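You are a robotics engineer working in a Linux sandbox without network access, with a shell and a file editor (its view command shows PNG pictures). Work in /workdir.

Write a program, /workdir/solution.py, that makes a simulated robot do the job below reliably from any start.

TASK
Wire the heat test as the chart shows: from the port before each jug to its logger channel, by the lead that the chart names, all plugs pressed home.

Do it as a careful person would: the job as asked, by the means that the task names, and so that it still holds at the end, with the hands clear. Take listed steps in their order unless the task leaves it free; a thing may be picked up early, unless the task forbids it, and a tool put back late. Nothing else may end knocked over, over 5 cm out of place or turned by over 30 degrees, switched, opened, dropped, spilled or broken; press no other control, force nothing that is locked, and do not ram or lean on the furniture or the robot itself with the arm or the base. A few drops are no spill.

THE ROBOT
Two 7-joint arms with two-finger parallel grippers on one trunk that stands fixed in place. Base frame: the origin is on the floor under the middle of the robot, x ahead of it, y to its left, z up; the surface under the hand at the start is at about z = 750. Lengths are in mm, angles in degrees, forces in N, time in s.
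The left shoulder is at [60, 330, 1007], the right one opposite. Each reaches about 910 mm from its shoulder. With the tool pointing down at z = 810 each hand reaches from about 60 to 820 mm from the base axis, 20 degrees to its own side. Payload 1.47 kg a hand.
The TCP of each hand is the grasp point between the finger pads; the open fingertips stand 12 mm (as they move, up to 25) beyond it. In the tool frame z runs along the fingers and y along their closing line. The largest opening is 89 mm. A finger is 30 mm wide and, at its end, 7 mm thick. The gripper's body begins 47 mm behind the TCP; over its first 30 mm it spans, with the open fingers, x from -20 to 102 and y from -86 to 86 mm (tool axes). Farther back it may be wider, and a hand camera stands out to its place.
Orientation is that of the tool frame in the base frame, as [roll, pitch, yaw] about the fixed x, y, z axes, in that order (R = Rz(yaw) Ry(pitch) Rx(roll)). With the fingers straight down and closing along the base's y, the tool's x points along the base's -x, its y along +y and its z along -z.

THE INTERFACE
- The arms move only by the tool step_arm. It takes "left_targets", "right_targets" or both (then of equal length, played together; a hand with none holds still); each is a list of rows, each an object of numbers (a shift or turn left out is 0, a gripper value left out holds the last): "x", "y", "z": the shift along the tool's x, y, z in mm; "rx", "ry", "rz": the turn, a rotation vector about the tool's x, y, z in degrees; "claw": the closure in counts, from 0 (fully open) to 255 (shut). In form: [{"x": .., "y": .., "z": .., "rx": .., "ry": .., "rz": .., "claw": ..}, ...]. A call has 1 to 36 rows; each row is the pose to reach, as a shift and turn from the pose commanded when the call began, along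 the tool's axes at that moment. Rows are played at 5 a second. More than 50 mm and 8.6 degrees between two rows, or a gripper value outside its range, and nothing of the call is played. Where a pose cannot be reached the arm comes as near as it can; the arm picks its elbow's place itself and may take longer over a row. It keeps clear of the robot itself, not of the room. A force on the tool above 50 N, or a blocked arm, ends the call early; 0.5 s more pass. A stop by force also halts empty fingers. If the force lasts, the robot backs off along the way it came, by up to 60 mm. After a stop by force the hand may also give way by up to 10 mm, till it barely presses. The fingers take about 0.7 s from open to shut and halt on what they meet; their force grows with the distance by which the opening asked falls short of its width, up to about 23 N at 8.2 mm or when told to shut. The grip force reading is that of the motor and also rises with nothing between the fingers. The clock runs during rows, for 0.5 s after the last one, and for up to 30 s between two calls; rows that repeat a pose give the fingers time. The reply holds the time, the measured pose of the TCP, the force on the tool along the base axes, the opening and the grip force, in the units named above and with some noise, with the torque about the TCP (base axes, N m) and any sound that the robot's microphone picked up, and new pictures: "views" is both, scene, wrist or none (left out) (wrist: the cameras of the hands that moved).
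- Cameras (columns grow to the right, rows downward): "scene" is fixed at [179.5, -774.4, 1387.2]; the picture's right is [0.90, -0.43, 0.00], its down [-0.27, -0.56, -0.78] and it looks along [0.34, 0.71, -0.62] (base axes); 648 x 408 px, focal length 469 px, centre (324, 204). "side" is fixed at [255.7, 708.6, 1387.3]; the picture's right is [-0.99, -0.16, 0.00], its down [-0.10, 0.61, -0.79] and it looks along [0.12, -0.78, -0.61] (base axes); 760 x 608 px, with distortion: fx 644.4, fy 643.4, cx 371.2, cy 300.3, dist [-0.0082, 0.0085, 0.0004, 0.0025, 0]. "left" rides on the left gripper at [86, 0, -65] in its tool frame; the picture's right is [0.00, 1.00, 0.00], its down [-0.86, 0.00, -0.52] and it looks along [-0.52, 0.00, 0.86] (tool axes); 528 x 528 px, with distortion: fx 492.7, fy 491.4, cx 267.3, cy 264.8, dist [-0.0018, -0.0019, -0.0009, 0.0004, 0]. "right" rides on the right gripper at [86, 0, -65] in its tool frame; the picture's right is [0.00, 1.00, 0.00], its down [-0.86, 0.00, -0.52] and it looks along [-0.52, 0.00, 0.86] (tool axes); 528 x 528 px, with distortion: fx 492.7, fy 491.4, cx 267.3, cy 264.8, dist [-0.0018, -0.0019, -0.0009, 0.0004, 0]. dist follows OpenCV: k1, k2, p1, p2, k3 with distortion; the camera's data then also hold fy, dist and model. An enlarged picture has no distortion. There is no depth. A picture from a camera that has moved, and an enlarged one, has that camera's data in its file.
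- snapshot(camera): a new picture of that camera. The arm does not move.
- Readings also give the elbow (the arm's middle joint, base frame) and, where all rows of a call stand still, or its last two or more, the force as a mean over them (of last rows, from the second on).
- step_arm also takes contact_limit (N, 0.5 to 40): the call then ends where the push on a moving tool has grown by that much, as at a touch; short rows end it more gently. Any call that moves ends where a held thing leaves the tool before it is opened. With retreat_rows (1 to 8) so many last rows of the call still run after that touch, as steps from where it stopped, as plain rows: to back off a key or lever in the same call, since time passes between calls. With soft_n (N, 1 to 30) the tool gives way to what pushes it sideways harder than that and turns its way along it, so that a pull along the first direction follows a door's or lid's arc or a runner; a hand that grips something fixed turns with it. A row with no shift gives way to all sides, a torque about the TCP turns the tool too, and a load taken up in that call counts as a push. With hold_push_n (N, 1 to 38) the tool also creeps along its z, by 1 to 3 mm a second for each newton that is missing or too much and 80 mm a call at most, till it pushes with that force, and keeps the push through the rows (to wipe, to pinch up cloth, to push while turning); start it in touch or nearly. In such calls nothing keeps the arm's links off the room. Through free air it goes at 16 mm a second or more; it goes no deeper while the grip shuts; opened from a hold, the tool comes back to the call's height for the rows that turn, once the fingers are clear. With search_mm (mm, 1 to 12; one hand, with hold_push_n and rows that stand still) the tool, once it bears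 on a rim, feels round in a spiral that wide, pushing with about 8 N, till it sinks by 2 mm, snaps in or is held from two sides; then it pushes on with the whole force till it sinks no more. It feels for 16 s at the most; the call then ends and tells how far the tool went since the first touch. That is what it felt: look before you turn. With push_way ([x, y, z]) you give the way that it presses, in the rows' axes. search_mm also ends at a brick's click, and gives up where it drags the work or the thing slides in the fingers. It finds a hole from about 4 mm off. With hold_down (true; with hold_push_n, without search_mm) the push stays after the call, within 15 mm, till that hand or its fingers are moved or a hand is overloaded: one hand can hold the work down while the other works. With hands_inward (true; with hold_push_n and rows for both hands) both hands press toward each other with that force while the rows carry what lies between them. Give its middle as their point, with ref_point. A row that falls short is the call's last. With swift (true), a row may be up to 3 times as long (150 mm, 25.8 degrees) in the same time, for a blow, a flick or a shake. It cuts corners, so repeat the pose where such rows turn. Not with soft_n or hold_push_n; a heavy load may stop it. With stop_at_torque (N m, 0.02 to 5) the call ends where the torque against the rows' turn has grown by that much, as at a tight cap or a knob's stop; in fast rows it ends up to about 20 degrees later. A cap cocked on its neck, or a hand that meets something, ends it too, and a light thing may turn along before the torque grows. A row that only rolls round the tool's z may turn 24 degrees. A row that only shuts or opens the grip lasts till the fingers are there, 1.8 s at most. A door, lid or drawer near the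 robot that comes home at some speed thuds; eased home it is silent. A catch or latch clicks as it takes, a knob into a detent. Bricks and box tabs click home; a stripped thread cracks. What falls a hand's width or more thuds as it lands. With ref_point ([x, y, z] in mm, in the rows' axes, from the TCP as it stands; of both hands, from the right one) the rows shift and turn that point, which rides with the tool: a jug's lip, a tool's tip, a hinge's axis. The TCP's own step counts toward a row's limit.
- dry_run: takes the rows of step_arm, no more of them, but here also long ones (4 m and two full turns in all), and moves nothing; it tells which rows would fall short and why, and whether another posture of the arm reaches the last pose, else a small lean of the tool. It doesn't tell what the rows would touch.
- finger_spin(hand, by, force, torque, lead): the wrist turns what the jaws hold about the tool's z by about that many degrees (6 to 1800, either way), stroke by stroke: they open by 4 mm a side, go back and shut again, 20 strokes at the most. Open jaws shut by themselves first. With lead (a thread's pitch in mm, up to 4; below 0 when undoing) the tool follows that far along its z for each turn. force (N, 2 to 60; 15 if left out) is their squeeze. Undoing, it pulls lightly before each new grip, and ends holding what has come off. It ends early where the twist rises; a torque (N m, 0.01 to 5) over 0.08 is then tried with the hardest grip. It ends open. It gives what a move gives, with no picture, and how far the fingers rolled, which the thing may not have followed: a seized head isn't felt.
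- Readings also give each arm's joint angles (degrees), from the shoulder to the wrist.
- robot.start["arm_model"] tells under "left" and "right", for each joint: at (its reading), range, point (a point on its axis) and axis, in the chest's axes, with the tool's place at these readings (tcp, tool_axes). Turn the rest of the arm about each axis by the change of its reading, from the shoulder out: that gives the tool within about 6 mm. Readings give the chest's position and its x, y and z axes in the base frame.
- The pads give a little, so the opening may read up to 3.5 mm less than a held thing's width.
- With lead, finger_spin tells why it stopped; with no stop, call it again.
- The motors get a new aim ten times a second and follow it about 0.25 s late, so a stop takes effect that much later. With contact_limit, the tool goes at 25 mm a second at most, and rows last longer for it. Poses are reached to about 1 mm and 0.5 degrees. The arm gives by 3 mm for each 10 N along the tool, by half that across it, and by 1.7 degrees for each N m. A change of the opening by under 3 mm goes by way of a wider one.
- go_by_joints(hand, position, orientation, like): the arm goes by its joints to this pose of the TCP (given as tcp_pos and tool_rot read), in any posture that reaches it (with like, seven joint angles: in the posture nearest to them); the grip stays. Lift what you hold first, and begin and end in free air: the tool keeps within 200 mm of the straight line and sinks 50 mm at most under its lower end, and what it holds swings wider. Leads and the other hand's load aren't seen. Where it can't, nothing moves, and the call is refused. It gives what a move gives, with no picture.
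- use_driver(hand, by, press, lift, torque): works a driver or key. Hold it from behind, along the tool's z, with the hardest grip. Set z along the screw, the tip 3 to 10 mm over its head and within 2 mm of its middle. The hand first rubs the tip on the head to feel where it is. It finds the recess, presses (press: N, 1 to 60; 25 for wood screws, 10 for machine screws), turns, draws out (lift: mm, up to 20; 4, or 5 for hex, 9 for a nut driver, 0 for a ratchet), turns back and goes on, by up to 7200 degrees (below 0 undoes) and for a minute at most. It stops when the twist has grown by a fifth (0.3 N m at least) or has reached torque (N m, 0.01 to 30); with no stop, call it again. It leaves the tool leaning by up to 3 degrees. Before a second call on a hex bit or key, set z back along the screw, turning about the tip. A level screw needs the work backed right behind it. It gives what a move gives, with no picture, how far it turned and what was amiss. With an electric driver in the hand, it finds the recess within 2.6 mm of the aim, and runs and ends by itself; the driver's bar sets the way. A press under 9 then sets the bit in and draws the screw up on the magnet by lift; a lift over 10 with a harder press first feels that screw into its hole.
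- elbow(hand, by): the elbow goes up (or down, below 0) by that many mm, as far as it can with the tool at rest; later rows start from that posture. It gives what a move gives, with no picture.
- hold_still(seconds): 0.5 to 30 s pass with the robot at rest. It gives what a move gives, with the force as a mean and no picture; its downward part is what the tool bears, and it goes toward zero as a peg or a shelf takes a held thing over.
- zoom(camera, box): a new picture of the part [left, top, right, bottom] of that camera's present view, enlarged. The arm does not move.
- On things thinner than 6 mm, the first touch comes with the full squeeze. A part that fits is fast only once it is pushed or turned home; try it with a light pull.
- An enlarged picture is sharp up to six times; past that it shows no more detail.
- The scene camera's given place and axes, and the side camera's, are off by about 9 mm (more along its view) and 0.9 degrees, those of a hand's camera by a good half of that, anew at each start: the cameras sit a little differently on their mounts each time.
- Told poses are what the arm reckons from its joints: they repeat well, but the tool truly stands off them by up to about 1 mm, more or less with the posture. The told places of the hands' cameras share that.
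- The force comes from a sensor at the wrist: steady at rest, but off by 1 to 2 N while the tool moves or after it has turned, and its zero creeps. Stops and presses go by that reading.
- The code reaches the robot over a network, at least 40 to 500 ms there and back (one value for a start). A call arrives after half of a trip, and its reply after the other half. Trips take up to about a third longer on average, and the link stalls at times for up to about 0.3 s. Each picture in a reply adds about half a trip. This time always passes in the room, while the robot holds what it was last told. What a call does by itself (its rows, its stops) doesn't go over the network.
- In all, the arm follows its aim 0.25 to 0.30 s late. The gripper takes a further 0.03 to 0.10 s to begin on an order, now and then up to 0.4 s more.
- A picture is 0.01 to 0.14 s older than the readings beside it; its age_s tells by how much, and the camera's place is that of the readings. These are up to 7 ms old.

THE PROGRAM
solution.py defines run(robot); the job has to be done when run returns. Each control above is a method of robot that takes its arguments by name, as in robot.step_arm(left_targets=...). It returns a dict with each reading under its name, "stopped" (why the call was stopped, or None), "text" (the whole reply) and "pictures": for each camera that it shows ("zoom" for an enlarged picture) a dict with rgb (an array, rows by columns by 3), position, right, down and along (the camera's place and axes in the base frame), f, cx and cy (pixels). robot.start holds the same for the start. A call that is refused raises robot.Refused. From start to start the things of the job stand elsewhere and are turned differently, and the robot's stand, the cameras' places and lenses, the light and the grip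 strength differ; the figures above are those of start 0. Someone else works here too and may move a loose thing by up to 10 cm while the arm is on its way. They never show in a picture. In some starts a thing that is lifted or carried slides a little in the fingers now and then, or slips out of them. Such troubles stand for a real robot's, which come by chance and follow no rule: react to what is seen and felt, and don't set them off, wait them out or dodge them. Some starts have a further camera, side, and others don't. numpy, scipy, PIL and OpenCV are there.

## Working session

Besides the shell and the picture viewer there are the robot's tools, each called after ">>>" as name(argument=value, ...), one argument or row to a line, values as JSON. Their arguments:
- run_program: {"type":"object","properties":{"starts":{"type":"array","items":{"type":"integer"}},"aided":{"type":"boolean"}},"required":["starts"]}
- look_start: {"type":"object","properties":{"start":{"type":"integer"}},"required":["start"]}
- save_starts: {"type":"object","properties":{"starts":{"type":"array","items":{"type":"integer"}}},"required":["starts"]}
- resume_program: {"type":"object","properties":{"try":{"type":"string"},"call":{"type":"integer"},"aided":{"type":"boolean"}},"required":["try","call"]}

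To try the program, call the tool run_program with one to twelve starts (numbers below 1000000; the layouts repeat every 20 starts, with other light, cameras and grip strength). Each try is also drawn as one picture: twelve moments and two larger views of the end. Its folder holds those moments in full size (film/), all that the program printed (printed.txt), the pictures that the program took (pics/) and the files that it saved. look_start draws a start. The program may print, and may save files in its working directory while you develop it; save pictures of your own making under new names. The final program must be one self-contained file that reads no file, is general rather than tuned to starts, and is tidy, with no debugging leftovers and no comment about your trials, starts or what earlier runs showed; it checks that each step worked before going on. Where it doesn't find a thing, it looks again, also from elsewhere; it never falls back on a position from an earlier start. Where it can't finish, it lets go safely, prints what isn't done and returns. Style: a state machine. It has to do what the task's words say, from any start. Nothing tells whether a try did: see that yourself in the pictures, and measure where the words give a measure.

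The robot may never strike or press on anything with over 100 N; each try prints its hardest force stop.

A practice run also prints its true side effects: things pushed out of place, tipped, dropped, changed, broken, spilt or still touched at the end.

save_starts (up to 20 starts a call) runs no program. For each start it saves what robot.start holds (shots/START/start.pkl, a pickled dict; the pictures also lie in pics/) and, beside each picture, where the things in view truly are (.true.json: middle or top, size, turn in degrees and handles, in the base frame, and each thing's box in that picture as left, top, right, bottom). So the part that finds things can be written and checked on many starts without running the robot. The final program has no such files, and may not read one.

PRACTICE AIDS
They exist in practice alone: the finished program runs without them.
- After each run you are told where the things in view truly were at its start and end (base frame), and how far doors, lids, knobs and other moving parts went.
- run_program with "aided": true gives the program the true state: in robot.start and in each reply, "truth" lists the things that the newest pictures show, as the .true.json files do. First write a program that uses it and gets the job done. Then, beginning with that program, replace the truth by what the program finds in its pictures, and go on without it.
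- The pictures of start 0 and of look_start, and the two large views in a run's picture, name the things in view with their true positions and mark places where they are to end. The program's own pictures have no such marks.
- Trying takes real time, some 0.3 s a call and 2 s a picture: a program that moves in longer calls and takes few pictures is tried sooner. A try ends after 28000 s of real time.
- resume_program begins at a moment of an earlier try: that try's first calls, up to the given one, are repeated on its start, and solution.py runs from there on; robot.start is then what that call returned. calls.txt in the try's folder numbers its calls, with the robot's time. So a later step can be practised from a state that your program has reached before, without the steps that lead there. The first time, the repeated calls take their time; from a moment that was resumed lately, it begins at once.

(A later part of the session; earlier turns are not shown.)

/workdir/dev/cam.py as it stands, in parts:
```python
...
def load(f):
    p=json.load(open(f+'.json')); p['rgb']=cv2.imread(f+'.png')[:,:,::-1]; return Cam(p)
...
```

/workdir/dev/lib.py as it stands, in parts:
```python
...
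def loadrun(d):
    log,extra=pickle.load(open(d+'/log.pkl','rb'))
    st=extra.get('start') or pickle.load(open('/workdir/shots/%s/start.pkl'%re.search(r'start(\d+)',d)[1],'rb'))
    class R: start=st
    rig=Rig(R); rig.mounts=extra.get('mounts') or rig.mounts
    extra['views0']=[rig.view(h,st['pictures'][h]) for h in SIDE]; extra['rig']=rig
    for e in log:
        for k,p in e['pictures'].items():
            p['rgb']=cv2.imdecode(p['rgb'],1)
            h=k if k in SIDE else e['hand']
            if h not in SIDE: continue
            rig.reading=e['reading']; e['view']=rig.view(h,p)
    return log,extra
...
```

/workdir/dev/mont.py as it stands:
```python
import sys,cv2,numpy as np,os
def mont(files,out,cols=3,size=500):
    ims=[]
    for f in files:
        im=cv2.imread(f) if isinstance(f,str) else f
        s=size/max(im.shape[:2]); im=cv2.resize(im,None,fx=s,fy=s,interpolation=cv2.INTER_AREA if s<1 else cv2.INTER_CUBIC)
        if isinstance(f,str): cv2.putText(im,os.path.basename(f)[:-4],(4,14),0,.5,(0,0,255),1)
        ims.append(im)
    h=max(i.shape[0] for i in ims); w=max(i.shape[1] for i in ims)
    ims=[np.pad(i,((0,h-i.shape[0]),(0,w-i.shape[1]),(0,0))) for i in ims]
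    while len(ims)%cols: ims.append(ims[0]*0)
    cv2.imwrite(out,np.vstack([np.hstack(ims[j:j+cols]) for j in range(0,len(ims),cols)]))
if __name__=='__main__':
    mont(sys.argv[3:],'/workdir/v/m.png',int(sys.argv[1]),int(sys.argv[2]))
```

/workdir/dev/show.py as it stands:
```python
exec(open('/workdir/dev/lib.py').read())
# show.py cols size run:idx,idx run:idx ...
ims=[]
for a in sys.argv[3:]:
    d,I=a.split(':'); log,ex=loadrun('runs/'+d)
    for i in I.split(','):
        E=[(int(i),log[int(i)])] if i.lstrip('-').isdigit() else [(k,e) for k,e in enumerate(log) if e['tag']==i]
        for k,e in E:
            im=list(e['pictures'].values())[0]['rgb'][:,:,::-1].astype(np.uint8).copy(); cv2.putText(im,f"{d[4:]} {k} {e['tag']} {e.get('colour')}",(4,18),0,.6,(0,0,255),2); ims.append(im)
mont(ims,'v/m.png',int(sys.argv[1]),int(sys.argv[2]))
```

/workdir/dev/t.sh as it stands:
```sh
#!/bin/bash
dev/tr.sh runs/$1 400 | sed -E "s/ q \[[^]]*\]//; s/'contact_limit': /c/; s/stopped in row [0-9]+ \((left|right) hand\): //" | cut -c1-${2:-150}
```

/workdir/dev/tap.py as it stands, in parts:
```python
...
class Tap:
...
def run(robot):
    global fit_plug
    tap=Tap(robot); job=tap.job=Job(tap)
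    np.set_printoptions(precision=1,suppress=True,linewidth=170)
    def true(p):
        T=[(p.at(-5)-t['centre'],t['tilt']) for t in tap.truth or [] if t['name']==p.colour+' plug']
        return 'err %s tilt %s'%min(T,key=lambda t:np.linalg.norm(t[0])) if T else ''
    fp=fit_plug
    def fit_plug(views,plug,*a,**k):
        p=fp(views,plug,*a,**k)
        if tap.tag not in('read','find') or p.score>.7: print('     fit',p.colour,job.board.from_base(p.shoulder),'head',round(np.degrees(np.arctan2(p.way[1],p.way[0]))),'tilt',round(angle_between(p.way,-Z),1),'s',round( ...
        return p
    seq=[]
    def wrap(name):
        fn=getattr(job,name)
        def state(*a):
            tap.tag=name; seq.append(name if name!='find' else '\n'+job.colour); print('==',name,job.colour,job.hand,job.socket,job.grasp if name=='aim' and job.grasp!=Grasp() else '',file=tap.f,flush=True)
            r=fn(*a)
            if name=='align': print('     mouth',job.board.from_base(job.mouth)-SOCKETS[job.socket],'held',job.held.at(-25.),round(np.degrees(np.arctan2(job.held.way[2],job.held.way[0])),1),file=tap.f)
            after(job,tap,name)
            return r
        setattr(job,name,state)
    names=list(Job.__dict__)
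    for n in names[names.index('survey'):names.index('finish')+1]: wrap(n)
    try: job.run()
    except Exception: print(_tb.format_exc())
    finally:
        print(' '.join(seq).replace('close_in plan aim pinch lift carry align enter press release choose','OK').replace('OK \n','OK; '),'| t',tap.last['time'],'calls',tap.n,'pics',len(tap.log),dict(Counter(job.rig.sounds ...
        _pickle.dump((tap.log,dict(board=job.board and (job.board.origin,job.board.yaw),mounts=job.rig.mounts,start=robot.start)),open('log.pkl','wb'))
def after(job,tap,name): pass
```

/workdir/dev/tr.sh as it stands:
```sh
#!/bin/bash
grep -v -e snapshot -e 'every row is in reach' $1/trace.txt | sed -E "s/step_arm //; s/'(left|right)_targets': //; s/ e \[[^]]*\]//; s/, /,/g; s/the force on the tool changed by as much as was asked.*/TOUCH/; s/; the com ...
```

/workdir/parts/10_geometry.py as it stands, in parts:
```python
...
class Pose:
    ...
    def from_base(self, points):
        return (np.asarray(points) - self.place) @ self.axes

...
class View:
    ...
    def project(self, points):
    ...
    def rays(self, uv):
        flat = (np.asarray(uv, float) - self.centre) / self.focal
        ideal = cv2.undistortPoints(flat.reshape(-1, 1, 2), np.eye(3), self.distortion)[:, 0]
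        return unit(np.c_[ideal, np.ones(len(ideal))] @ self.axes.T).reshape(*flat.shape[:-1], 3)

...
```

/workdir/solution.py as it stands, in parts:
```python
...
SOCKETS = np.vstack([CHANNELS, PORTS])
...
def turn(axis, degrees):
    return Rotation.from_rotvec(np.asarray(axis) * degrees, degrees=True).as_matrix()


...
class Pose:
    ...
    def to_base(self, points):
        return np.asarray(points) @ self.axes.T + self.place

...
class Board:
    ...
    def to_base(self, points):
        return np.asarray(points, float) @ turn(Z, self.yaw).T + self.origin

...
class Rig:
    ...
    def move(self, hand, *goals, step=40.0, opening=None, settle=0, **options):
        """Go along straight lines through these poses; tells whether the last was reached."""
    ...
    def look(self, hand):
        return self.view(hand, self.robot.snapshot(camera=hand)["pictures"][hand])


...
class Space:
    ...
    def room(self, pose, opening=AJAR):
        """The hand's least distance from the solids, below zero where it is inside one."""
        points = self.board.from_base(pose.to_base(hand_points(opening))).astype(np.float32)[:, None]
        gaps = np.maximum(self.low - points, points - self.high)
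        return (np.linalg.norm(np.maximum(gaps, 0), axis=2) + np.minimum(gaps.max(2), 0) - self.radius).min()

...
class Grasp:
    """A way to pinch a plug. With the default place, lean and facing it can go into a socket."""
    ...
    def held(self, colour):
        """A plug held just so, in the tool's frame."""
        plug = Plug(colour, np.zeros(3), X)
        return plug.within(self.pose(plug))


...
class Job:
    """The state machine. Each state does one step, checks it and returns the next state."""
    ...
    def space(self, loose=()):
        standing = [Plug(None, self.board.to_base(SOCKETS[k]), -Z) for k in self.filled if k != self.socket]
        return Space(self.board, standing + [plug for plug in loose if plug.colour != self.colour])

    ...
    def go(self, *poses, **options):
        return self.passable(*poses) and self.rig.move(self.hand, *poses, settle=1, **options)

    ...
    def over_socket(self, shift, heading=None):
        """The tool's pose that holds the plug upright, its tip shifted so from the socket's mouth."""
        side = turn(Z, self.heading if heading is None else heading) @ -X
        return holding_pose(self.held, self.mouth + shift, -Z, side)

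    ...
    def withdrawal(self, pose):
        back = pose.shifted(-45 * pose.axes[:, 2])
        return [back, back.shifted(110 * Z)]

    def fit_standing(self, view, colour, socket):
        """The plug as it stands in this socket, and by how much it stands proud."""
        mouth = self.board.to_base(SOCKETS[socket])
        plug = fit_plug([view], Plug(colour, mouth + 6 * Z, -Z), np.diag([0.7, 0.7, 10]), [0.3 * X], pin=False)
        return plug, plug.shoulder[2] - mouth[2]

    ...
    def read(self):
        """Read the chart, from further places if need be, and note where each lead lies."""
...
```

```bash
cd /workdir; grep '^1\(1[5-9]\|2[0-9]\|3[0-9]\) ' runs/011_start17/trace.txt | grep -v 'snapshot\|dry_run' | sed -E "s/step_arm right //; s/'right_targets': //; s/, /,/g; s/ e \[.*//" | cut -c1-150; python - <<'E'
import pickle
s=pickle.load(open('/workdir/shots/17/start.pkl','rb')); print(s['arm_model']['right']['range'])
E
python dev/show.py 3 528 011_start11:37,44,46
```

```text
118 {5} t 178.6 [329.0,-258.5,800.3] [-179.7,-44.9,-92.8] F [-0.4,-0.3,-0.6] w 22.2 q [-57,-44,101,148,10,56,119]
120 {9,'contact_limit': 3} t 181.6 [329.2,-257.1,784.6] [179.9,-45.2,-92.1] F [0.2,0.2,0.0] w 22.2 q [-60,-45,105,147,12,54,120]
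121 {1} t 182.8 [329.1,-257.1,784.7] [179.9,-45.2,-92.1] F [0.3,0.2,0.1] w 15.6 q [-60,-45,105,147,12,54,120]
122 {6,'contact_limit': 3} t 184.7 [329.3,-256.9,778.6] [-179.9,-45.1,-92.4] F [-0.3,0.0,0.0] w 15.6 q [-61,-45,107,147,12,53,120]
123 {1} t 185.8 [329.3,-256.9,778.6] [-179.9,-45.1,-92.5] F [-0.2,0.1,0.0] w 14.8 q [-61,-45,107,147,12,53,120]
124 {3} t 187.2 [330.1,-242.6,828.9] [-179.9,-45.0,-92.4] F [0.0,0.5,0.1] w 14.8 q [-52,-43,95,145,9,62,119]
126 {19} t 192.3 [419.9,-296.2,873.9] [179.5,44.9,-148.3] F [0.1,-0.1,0.1] w 14.8 q [-15,-26,17,166,98,28,63]
128 {4,'contact_limit': 6} t 194.3 [419.8,-295.3,858.0] [-179.5,48.0,-148.0] F [-0.3,-0.1,-0.1] w 14.8 q [-16,-22,17,167,110,29,49]
129 {10,'contact_limit': 11} t 197.0 [419.2,-296.3,844.9] [179.8,48.2,-148.5] F [0.7,-1.0,-0.4] w 14.8 q [-17,-18,17,166,114,30,44]
130 {4} t 198.6 [419.1,-296.2,841.7] [179.7,48.3,-148.5] F [0.3,-0.5,-0.1] w 14.8 q [-18,-18,17,166,115,31,42]
131 {4} t 200.0 [419.9,-296.8,839.9] [179.7,48.4,-148.5] F [0.6,0.4,0.6] w 14.8 q [-18,-17,17,166,115,31,41]
132 {4} t 201.5 [419.6,-297.0,836.0] [179.6,48.4,-148.5] F [-0.1,0.4,2.6] w 14.8 q [-18,-16,17,166,116,31,40]
133 {4} t 203.1 [419.9,-297.0,832.9] [179.6,48.5,-148.5] F [-1.5,0.5,5.3] w 14.8 q [-18,-15,17,165,117,32,38]
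134 {4} t 204.6 [420.4,-296.6,831.2] [179.8,48.8,-148.4] F [-1.7,0.1,10.2] w 14.8 q [-18,-14,17,165,118,32,37]
135 {4} t 206.2 [420.8,-296.2,827.5] [180.0,49.0,-148.3] F [0.4,0.5,8.8] w 14.8 q [-19,-13,17,165,120,32,35]
136 {4} t 207.7 [420.9,-296.2,823.3] [179.9,49.0,-148.2] F [-0.3,1.0,8.9] w 14.8 q [-19,-12,17,165,121,33,34]
137 {4} t 209.3 [420.8,-296.4,820.5] [-179.9,49.2,-148.2] F [-1.2,-0.2,13.3] w 14.8 q [-19,-11,17,165,122,33,32]
138 {4} t 210.8 [420.8,-296.4,820.5] [-180.0,49.3,-148.2] F [-2.5,-0.3,16.5] w 14.8 q [-19,-11,17,165,122,33,32]
139 {4} t 212.4 [420.7,-296.4,820.5] [180.0,49.1,-148.3] F [0.8,-0.5,8.6] w 14.8 q [-19,-11,17,165,122,33,32]
[[-175.0, 175.0], [-116.0, 118.0], [-175.0, 175.0], [-3.0, 181.0], [-175.0, 175.0], [-95.0, 178.0], [-175.0, 175.0]]
```

View /workdir/v/m.png

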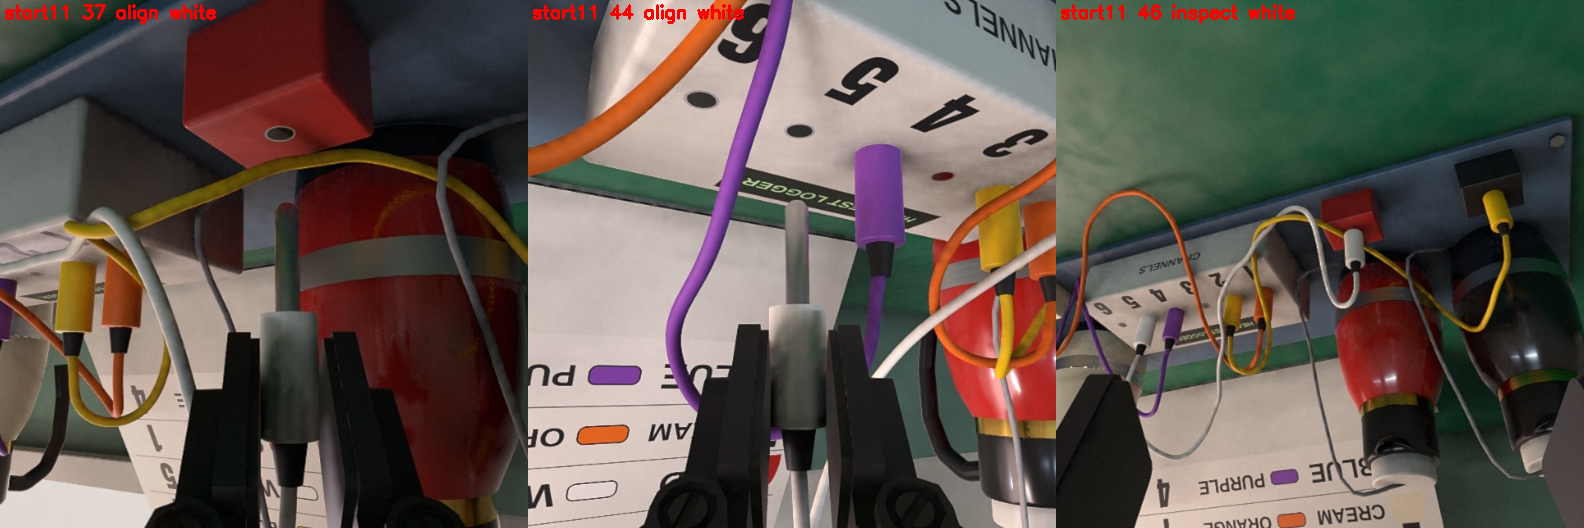

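```bash
cd /workdir; cat > dev/mkres.py <<'E'
# mkres.py run xfile : builds a resume solution
import sys,pickle,base64,glob,zlib
log,ex=pickle.load(open('runs/'+sys.argv[1]+'/log.pkl','rb'))
st={k:v for k,v in ex['start'].items() if k not in('truth',)}
st['pictures']={h:{k:v for k,v in st['pictures'][h].items() if k!='rgb'} for h in('left','right')}
blob=base64.b64encode(zlib.compress(pickle.dumps(dict(start=st,board=ex['board'],mounts=ex['mounts']))))
src=''.join(open(f).read() for f in sorted(glob.glob('parts/*.py'))+['dev/tap.py'])
src+=f"\nimport base64,zlib\nOLD=_pickle.loads(zlib.decompress(base64.b64decode({blob!r})))\n"+open(sys.argv[2]).read()
open('solution.py','w').write(src)
E
python - <<'E'
p='/workdir/dev/tap.py'; s=open(p).read()
s=s.replace("    tap=Tap(robot); job=tap.job=Job(tap)\n","""    tap=Tap(robot)
    if OLD: tap.start=OLD['start']
    job=tap.job=Job(tap)
    if OLD:
        job.rig.reading=robot.hold_still(seconds=.5); job.board=Board(*OLD['board']); job.rig.mounts=OLD['mounts']
        job.wiring={'yellow':(6,1),'white':(7,4),'orange':(8,0),'purple':(9,3)}; job.lanes=dict(yellow=-230,white=-185,orange=-140,purple=-95)
""")
s=s.replace("    try: job.run()\n","    try: main(job,tap)\n").replace("start=robot.start)),open","start=tap.start)),open")
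s+='''OLD=None
def main(job,tap): job.run()
def go_on(state):
    while state: state=state()
def done(job,*sockets):
    for k in sockets: job.filled[k]='left' if k in(0,3,6,7) else 'right'; job.seated.add(k)
def plugs(job,tap,c): return [t['centre'] for t in tap.truth if t['name']==c+' plug']
'''
open(p,'w').write(s)
E
cat > dev/x_comb.py <<'E'
def main(job,tap):
    rig=job.rig; done(job,9,3,8,0,6,1); job.hand=hand='left'; job.colour='white'; job.socket=7; job.filled[7]='left'
    job.grasp, job.held = Grasp(), Grasp().held(job.colour); job.mouth=job.board.to_base(SOCKETS[7]); job.heading=-5
    job.go(*job.withdrawal(job.over_socket(-15*Z))[::-1],opening=19)
    plug,proud=job.fit_standing(rig.look(hand),job.colour,7); print('proud',proud,plugs(job,tap,'white'))
    job.mouth=plug.shoulder-proud*Z; fw=turn(Z,job.heading)@X
    at=lambda a,h: job.over_socket((a+13.7)*fw+(h-34.9)*Z)
    print([round(float(job.space().room(at(a,2),19)),1) for a in(-16,0,10,16,20)])
    for a,b in((-16,16),(18,-16)):
        rig.move(hand,at(a,14),step=5,contact_limit=8); rig.move(hand,at(a,0.5),step=2,contact_limit=4); rig.look(hand)
        rig.move(hand,at(b,0.5),step=3,contact_limit=15); rig.look(hand)
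        rig.move(hand,at(b,14),at(-14,14),job.withdrawal(job.over_socket(-15*Z))[0],step=10,settle=1)
        plug,proud=job.fit_standing(rig.look(hand),job.colour,7); print('proud',proud,plugs(job,tap,'white'))
E
python dev/mkres.py 011_start11 dev/x_comb.py; python -c "import solution"; sed -n 291,294p runs/011_start11/calls.txt
```

```text
291 473.6 s step_arm
292 473.9 s dry_run
293 476.2 s step_arm
294 478.6 s go_by_joints
```

>>> resume_program(
  try="011_start11",
  call=293,
  aided=true,
)

```text
start 11: the program ran to its end; ended at 509 s after 18 calls; force stops 0; side effects: none; picture: runs/012_start11/film.png
truly, at the start (base frame, mm): yellow lead middle [430.0, 53.0, 753.0]; yellow plug middle [440.0, 337.0, 757.0], turned 179.0 degrees; yellow plug middle [427.0, -232.0, 757.0], turned 7.0 degrees; white lead middle [413.0, -54.0, 753.0]; white plug middle [427.0, 228.0, 757.0], turned 0.0 degrees; white plug middle [387.0, -336.0, 757.0], turned 175.0 degrees; orange lead middle [468.0, -37.0, 753.0]; orange plug middle [470.0, 248.0, 757.0], turned 0.0 degrees; orange plug middle [461.0, -322.0, 757.0], turned 179.0 degrees; purple lead middle [524.0, -9.0, 753.0]; purple plug middle [527.0, 276.0, 757.0], turned -1.0 degrees; purple plug middle [516.0, -294.0, 757.0], turned 178.0 degrees
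truly, at the end (base frame, mm): yellow lead middle [611.0, 137.0, 826.0]; yellow plug middle [589.0, 255.0, 793.0], turned -41.0 degrees; yellow plug middle [617.0, 25.0, 809.0], turned -157.0 degrees; white lead middle [549.0, -7.0, 794.0]; white plug middle [589.0, 146.0, 796.0], turned -148.0 degrees; white plug middle [421.0, -219.0, 758.0], turned -64.0 degrees; orange lead middle [575.0, -47.0, 811.0]; orange plug middle [617.0, 55.0, 809.0], turned -5.0 degrees; orange plug middle [589.0, -185.0, 793.0], turned -156.0 degrees; purple lead middle [612.0, -147.0, 827.0]; purple plug middle [617.0, -35.0, 809.0], turned -7.0 degrees; purple plug middle [589.0, -295.0, 793.0], turned -155.0 degrees
proud 3.8127980110258477 [[589.0, 146.0, 796.0], [419.0, -214.0, 758.0]]
[2.0, 2.0, 2.0, 2.0, 2.3]
proud 4.037515404089049 [[589.0, 145.0, 796.0], [420.0, -217.0, 758.0]]
proud 4.154905800145116 [[589.0, 146.0, 796.0], [421.0, -219.0, 758.0]]
 | t 508.5 calls 17 pics 7 {}
```

```bash
cd /workdir; dev/t.sh 012_start11 | grep -v fit; python dev/show.py 4 480 012_start11:0,1,2,3,4,5,6
```

```text
2 left {12} t 481.7 [536.1,149.8,868.3] [180.0,45.0,175.1] F [-0.3,1.7,-0.2] w 18.4 
4 left {10,c8} t 485.4 [564.4,147.4,830.7] [-179.9,44.9,175.1] F [-0.2,-0.1,0.0] w 18.4 
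5 left {7,c4} t 487.6 [564.4,148.3,817.0] [-179.9,44.9,175.2] F [-0.1,0.2,0.3] w 18.4 
7 left {11,c15} t 491.1 [596.6,145.3,817.3] [-179.7,45.2,175.0] F [-0.7,-0.1,0.4] w 18.4 
9 left {12} t 494.9 [535.0,149.1,868.3] [179.9,44.9,174.9] F [0.1,0.0,0.1] w 18.4 
11 left {15,c8} t 499.4 [599.0,145.4,830.2] [179.9,44.9,175.0] F [-1.4,0.5,0.4] w 18.4 
12 left {7,c4} t 501.6 [598.3,144.4,817.8] [179.9,44.9,175.0] F [-0.6,0.4,0.8] w 18.4 
14 left {12,c15} t 505.4 [568.7,148.1,819.1] [-179.8,45.8,175.3] F [6.0,-0.6,2.5] w 18.4 
16 left {9} t 508.5 [531.9,150.0,865.8] [-180.0,44.4,174.7] F [0.1,0.1,-0.1] w 18.4 Traceback (most recent call last):
  File "/workdir/dev/show.py", line 5, in <module>
    d,I=a.split(':'); log,ex=loadrun('runs/'+d)
                             ~~~~~~~^^^^^^^^^^^
  File "<string>", line 11, in loadrun
  File "<string>", line 606, in view
  File "<string>", line 97, in __init__
KeyError: 'rgb'
```

View /workdir/v/m.png

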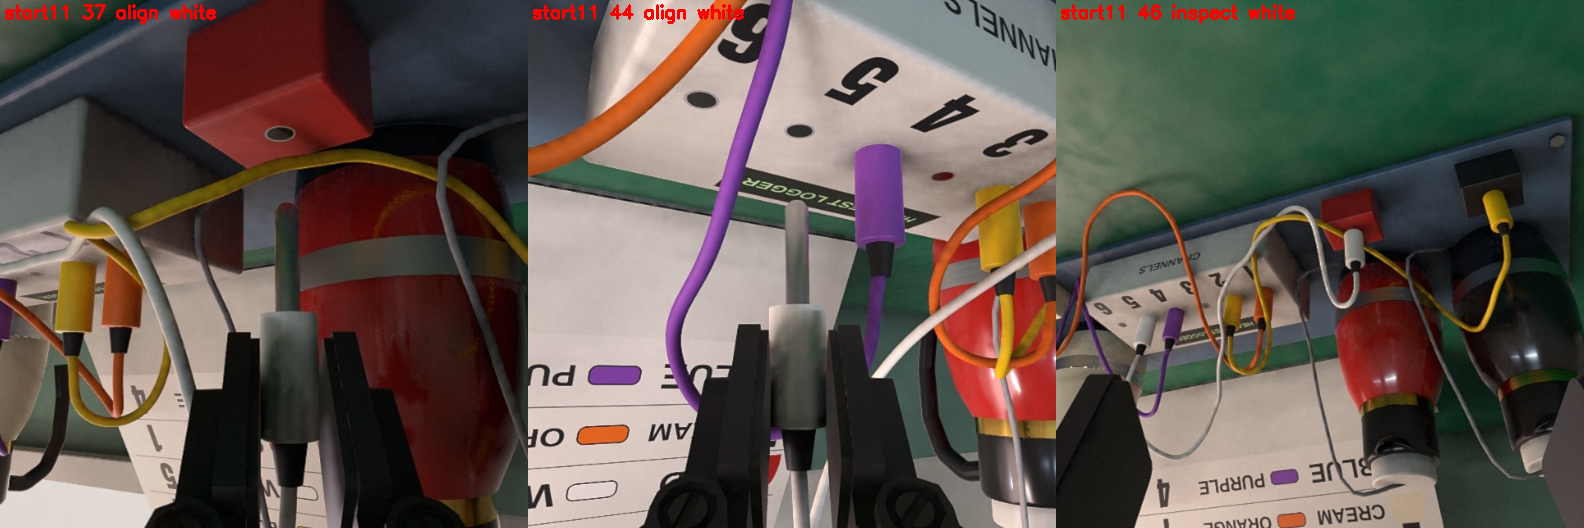

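```bash
cd /workdir; sed -i "s/for h in SIDE\]; extra\['rig'\]/for h in SIDE if 'rgb' in st['pictures'][h]]; extra['rig']/" dev/lib.py; python dev/show.py 4 480 012_start11:0,1,2,3,4,5,6
```

```text
(no output)
```

View /workdir/v/m.png

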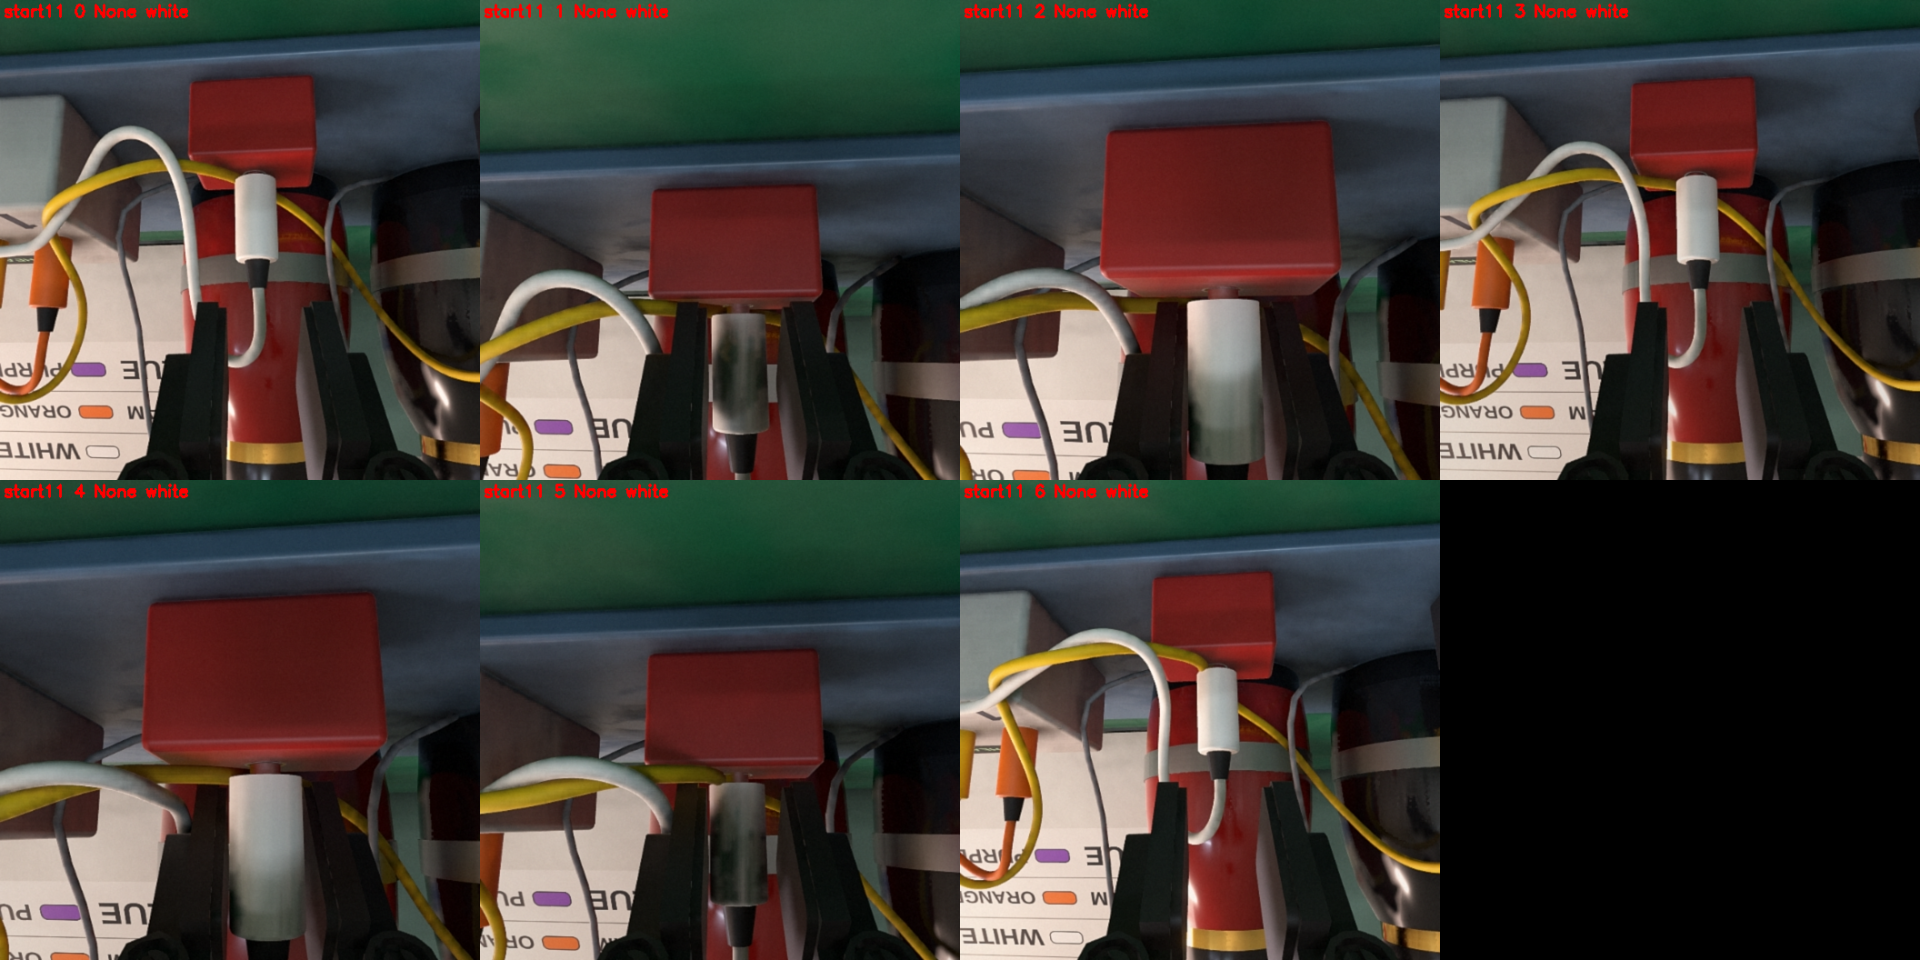

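```bash
cd /workdir; cat > dev/press.py <<'E'
import re,glob,sys
for d in sorted(sum((glob.glob('runs/'+a+'*') for a in sys.argv[1:]),[])):
    out=[]
    for blk in open(d+'/trace.txt').read().split('== ')[1:]:
        if blk.startswith('press'):
            F=[];snap=None
            for l in blk.splitlines()[1:]:
                m=re.search(r' F \[(.*?)\]',l)
                if not m: continue
                if 'heard: ' in l and 'snap' in l and snap is None: snap=len(F)
                F.append(eval(m[1])[2])
            out.append('%d/%d%s'%(max(F[:snap] or [0]),max(F),'' if snap is not None else '!'))
    print(d[5:],*out)
E
python dev/press.py 009 010 011; python dev/show.py 3 528 011_start17:21,22,42
```

```text
009_start12 13/16 17/17 12/12 10/10 19/19 12/12 12/12 11/11
009_start14 10/11 13/13 12/12 11/11 11/13 11/11
009_start5 11/11 12/12 11/13 9/11 9/10 9/9 18/18 9/10
009_start9 15/15 11/11 17/19 10/10 10/10 15/15 9/9 12/13
010_start1 11/14 11/11 13/13 11/11 13/13 29/29! 29/29! 20/20 29/29! 29/29!
010_start14 10/13 10/14 19/19 10/14 12/12 10/10 12/12 12/14
010_start7 9/12 10/15 10/17 15/15 9/14 11/16 12/16 12/12
010_start8 12/16 13/13 15/17 12/12 10/14 13/13 10/14 9/11
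011_start1 12/13 11/14 13/14 13/16 15/15 12/12
011_start11 11/13 10/14 14/14 10/14 9/11 10/13 28/28 12/12
011_start15 9/15 16/16 12/16 9/13 16/16 12/12 9/13 14/14
011_start17 8/13 8/10 10/16 10/13 10/16 13/16 10/19 10/12
011_start18 10/10 11/11 22/22 13/13 16/16 16/16 10/13
011_start19 12/12 11/11 13/13 11/15 17/17 14/14 14/14 11/14
```

View /workdir/v/m.png

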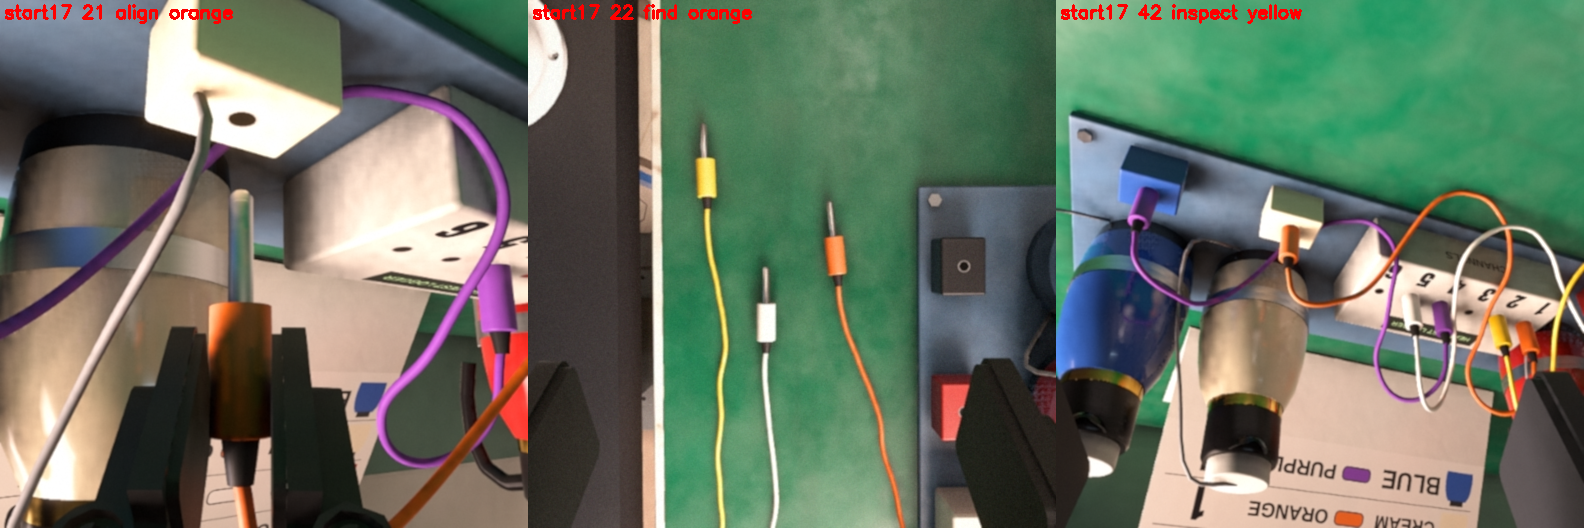

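```bash
cd /workdir; for r in runs/009* runs/010* runs/011*; do echo -n "${r:5} "; awk '/^==/{s=$2":"$3":"$5} /heard:.*rip/{match($0,/ t [0-9.]+/); n=gsub(/rip/,"rip"); printf "%s@%s x%d; ", s, substr($0,RSTART+3,RLENGTH-3), n}' $r/trace.txt | sed 's/:None:None//g'; echo; done; ls runs/002_start0 runs/007_start10; cat runs/007_start10/printed.txt | head -5
```

```text
009_start12 survey@7.6 x1; survey@14.3 x2; find:orange:8@156.1 x1; 
009_start14 survey@7.9 x2; survey@14.9 x1; 
009_start5 survey@7.8 x1; survey@12.7 x2; carry:purple:9@79.7 x1; 
009_start9 survey@7.6 x1; survey@12.3 x2; release:orange:8@180.7 x1; 
010_start1 survey@7.9 x2; survey@14.6 x1; press:orange:8@288.9 x1; 
010_start14 survey@8.3 x2; survey@15.2 x1; find:orange:None@249.7 x1; 
010_start7 survey@8.1 x1; survey@13.3 x2; pinch:purple:9@75.2 x1; 
010_start8 survey@7.0 x1; survey@12.0 x2; 
011_start1 survey@8.2 x2; survey@14.9 x1; press:orange:8@306.8 x1; 
011_start11 survey@8.2 x2; survey@15.1 x1; press:orange:8@211.5 x1; 
011_start15 survey@8.6 x1; survey@15.7 x2; release:orange:8@126.5 x1; 
011_start17 survey@8.6 x1; survey@9.9 x1; find:orange:None@223.9 x1; 
011_start18 survey@7.0 x1; survey@14.0 x2; press:orange:8@251.9 x1; 
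011_start19 survey@8.3 x1; survey@15.3 x2; release:orange:8@502.3 x1; 
runs/002_start0:
calls.txt
film
film.png
log.pkl
pics
printed.txt
solution.py

runs/007_start10:
calls.txt
film
film.png
pics
printed.txt
solution.py
trace.txt
True [-39.5 -10.3   2.9 116.6 -21.2  72.5  89.8] [60.9, -327.1, 1305.1]
467 -120 True [-33 -37  69 112   7  98 117]  |  ok ok ok ok ok |  ok ok ok ok ok |  ok ok ok ok ok |  ok ok ok ok ok |  ok ok ok ok ok
467 0 True [-25 -48  50 130   4  92 100]  |  j4 ok ok ok ok |  ok ok ok ok ok |  ok ok ok ok ok |  ok ok ok ok ok |  ok ok ok ok ok
467 120 True [-29 -56  37 143  -2  84  85]  |  ok ok ok ok ok |  ok ok ok ok ok |  ok ok ok ok ok |  ok ok ok ok ok |  ok ok ok ok ok
520 -120 True [-47 -34  78 106   5  96 115]  |  ok ok ok ok ok |  ok ok ok ok ok |  ok ok ok ok ok |  ok ok ok ok ok |  j7 ok ok ok ok
```

```bash
cd /workdir; python - <<'E'
exec(open('/workdir/dev/lib.py').read())
log,ex=loadrun('runs/011_start17'); B=Board(*ex['board']); v=log[21]['view']
r=v.rays([201,95]); p=v.place+r*(B.origin[2]+39-v.place[2])/r[2]; print(B.from_base(p))
ims=[]
for v in ex['views0'][1:]+[log[i]['view'] for i in (6,7,8)]:
    c=v.project(B.to_base([0,-190,90])); im=v.rgb[:,:,::-1].astype(np.uint8)
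    ims.append(im)
s=cv2.imread('shots/17/pics/000_scene.png') if os.path.exists('shots/17/pics/000_scene.png') else ex['start']['pictures']['scene']['rgb'][:,:,::-1]
ims.append(cv2.resize(np.ascontiguousarray(s[40:340,180:480]),(528,528),interpolation=cv2.INTER_CUBIC))
mont(ims,'v/m.png',3,528)
for d in sorted(glob.glob('runs/011*')):
    ex=pickle.load(open(d+'/log.pkl','rb'))[1]; print(d,ex['board'])
E
```

```text
[ -31.3 -178.    39. ]
runs/011_start1 (array([618.5,  29.6, 749. ]), np.float64(0.14507392492731958))
runs/011_start11 (array([617.3, -19.1, 749.3]), np.float64(0.14527029879708714))
runs/011_start15 (array([518.1,  80.7, 751.1]), np.float64(0.1450610322442964))
runs/011_start17 (array([ 466.5, -120.3,  750. ]), np.float64(-0.1199532736574687))
runs/011_start18 (array([567.4, -70.7, 750.3]), np.float64(-0.19064735074807362))
runs/011_start19 (array([567.8, -19.1, 750.4]), np.float64(0.16842918874535506))
```

View /workdir/v/m.png

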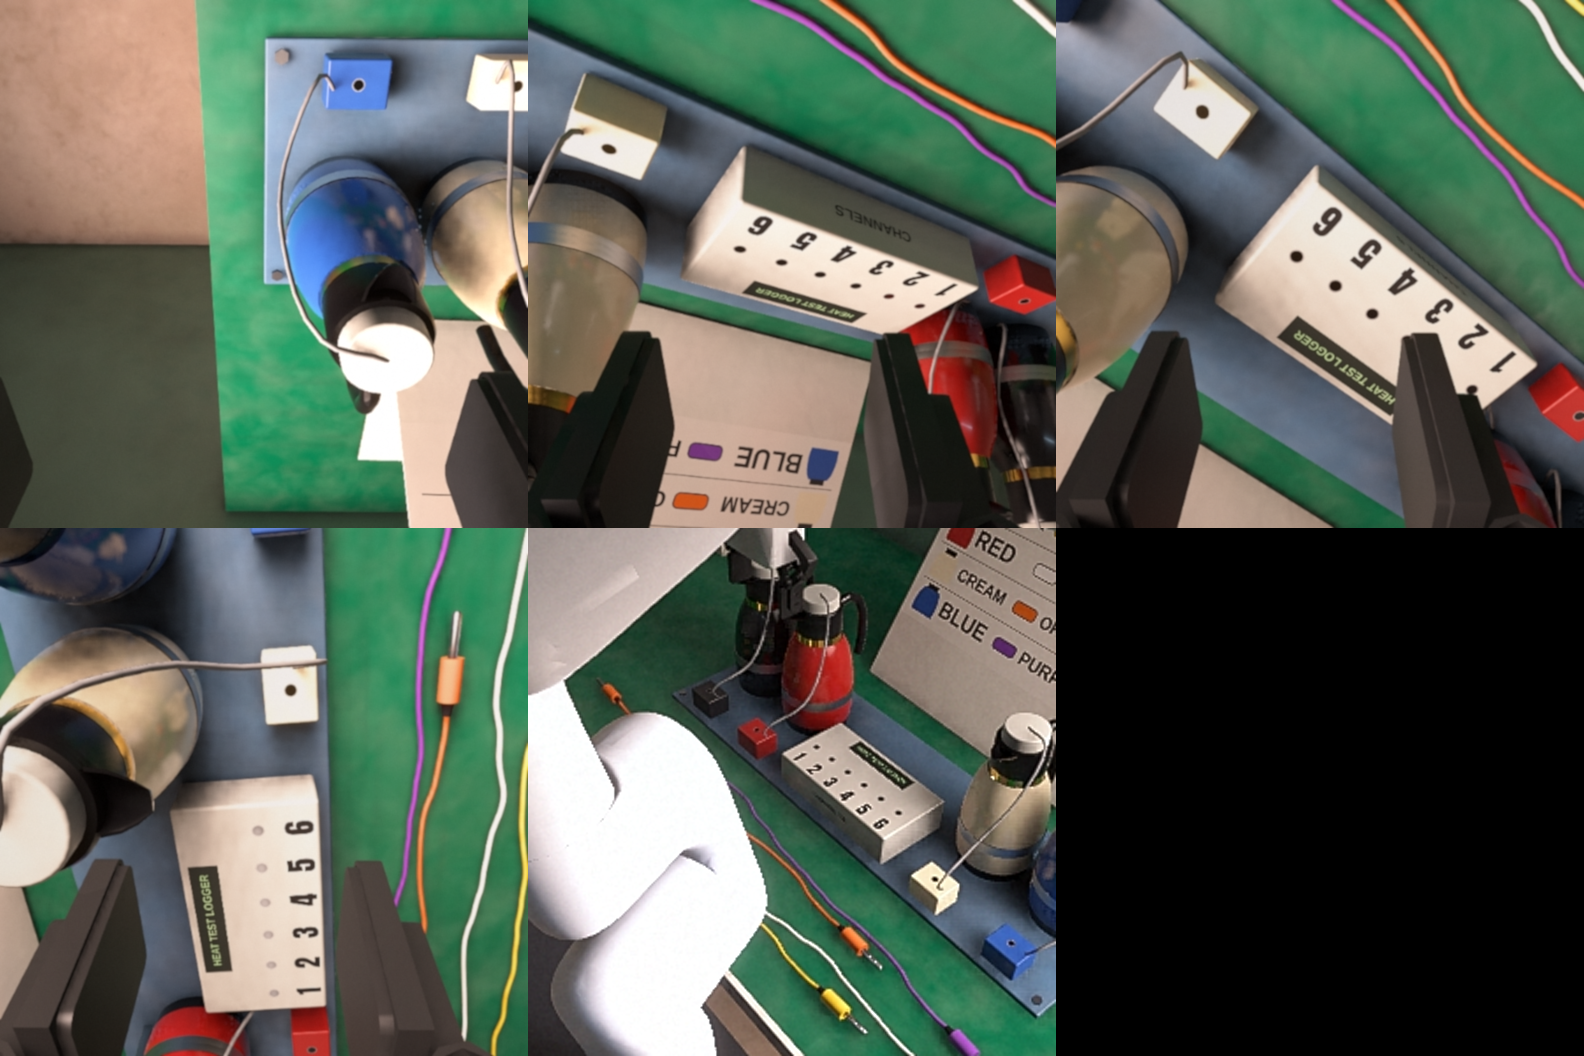

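```bash
cd /workdir; cat > solution.py <<'E'
def run(robot):
    for s in (4,4,4,4,30,30,30,30,30,30,30,30,30,30):
        r=robot.hold_still(seconds=s)
        h=[l for l in r['text'].splitlines() if l.startswith('heard')]
        if h: print(r['time'],h)
E
```

```text
(no output)
```

>>> run_program(
  starts=[17],
  aided=true,
)

```text
start 17: the program ran to its end; ended at 326 s after 14 calls; force stops 0; side effects: none; picture: runs/013_start17/film.png
truly, at the start (base frame, mm): yellow lead middle [254.0, -48.0, 753.0]; yellow plug middle [241.0, 237.0, 757.0], turned 3.0 degrees; yellow plug middle [262.0, -332.0, 757.0], turned -178.0 degrees; white lead middle [288.0, -165.0, 753.0]; white plug middle [289.0, 120.0, 757.0], turned 0.0 degrees; white plug middle [283.0, -450.0, 757.0], turned 179.0 degrees; orange lead middle [339.0, -1.0, 753.0]; orange plug middle [344.0, 284.0, 757.0], turned -1.0 degrees; orange plug middle [329.0, -286.0, 757.0], turned 178.0 degrees; purple lead middle [353.0, -162.0, 753.0]; purple plug middle [372.0, 122.0, 757.0], turned -4.0 degrees; purple plug middle [329.0, -446.0, 757.0], turned 175.0 degrees; wiring chart middle [781.0, -130.0, 926.0], turned -92.0 degrees
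truly, at the end (base frame, mm): yellow lead middle [254.0, -48.0, 753.0]; yellow plug middle [241.0, 237.0, 757.0], turned 3.0 degrees; yellow plug middle [262.0, -332.0, 757.0], turned -178.0 degrees; white lead middle [288.0, -165.0, 753.0]; white plug middle [289.0, 120.0, 757.0], turned 0.0 degrees; white plug middle [283.0, -450.0, 757.0], turned 179.0 degrees; orange lead middle [339.0, -1.0, 753.0]; orange plug middle [344.0, 284.0, 757.0], turned -1.0 degrees; orange plug middle [329.0, -286.0, 757.0], turned 178.0 degrees; purple lead middle [353.0, -162.0, 753.0]; purple plug middle [372.0, 122.0, 757.0], turned -4.0 degrees; purple plug middle [329.0, -446.0, 757.0], turned 175.0 degrees; wiring chart middle [781.0, -130.0, 926.0], turned -92.0 degrees
9.4 ['heard: rip, rip']
14.1 ['heard: rip']
```

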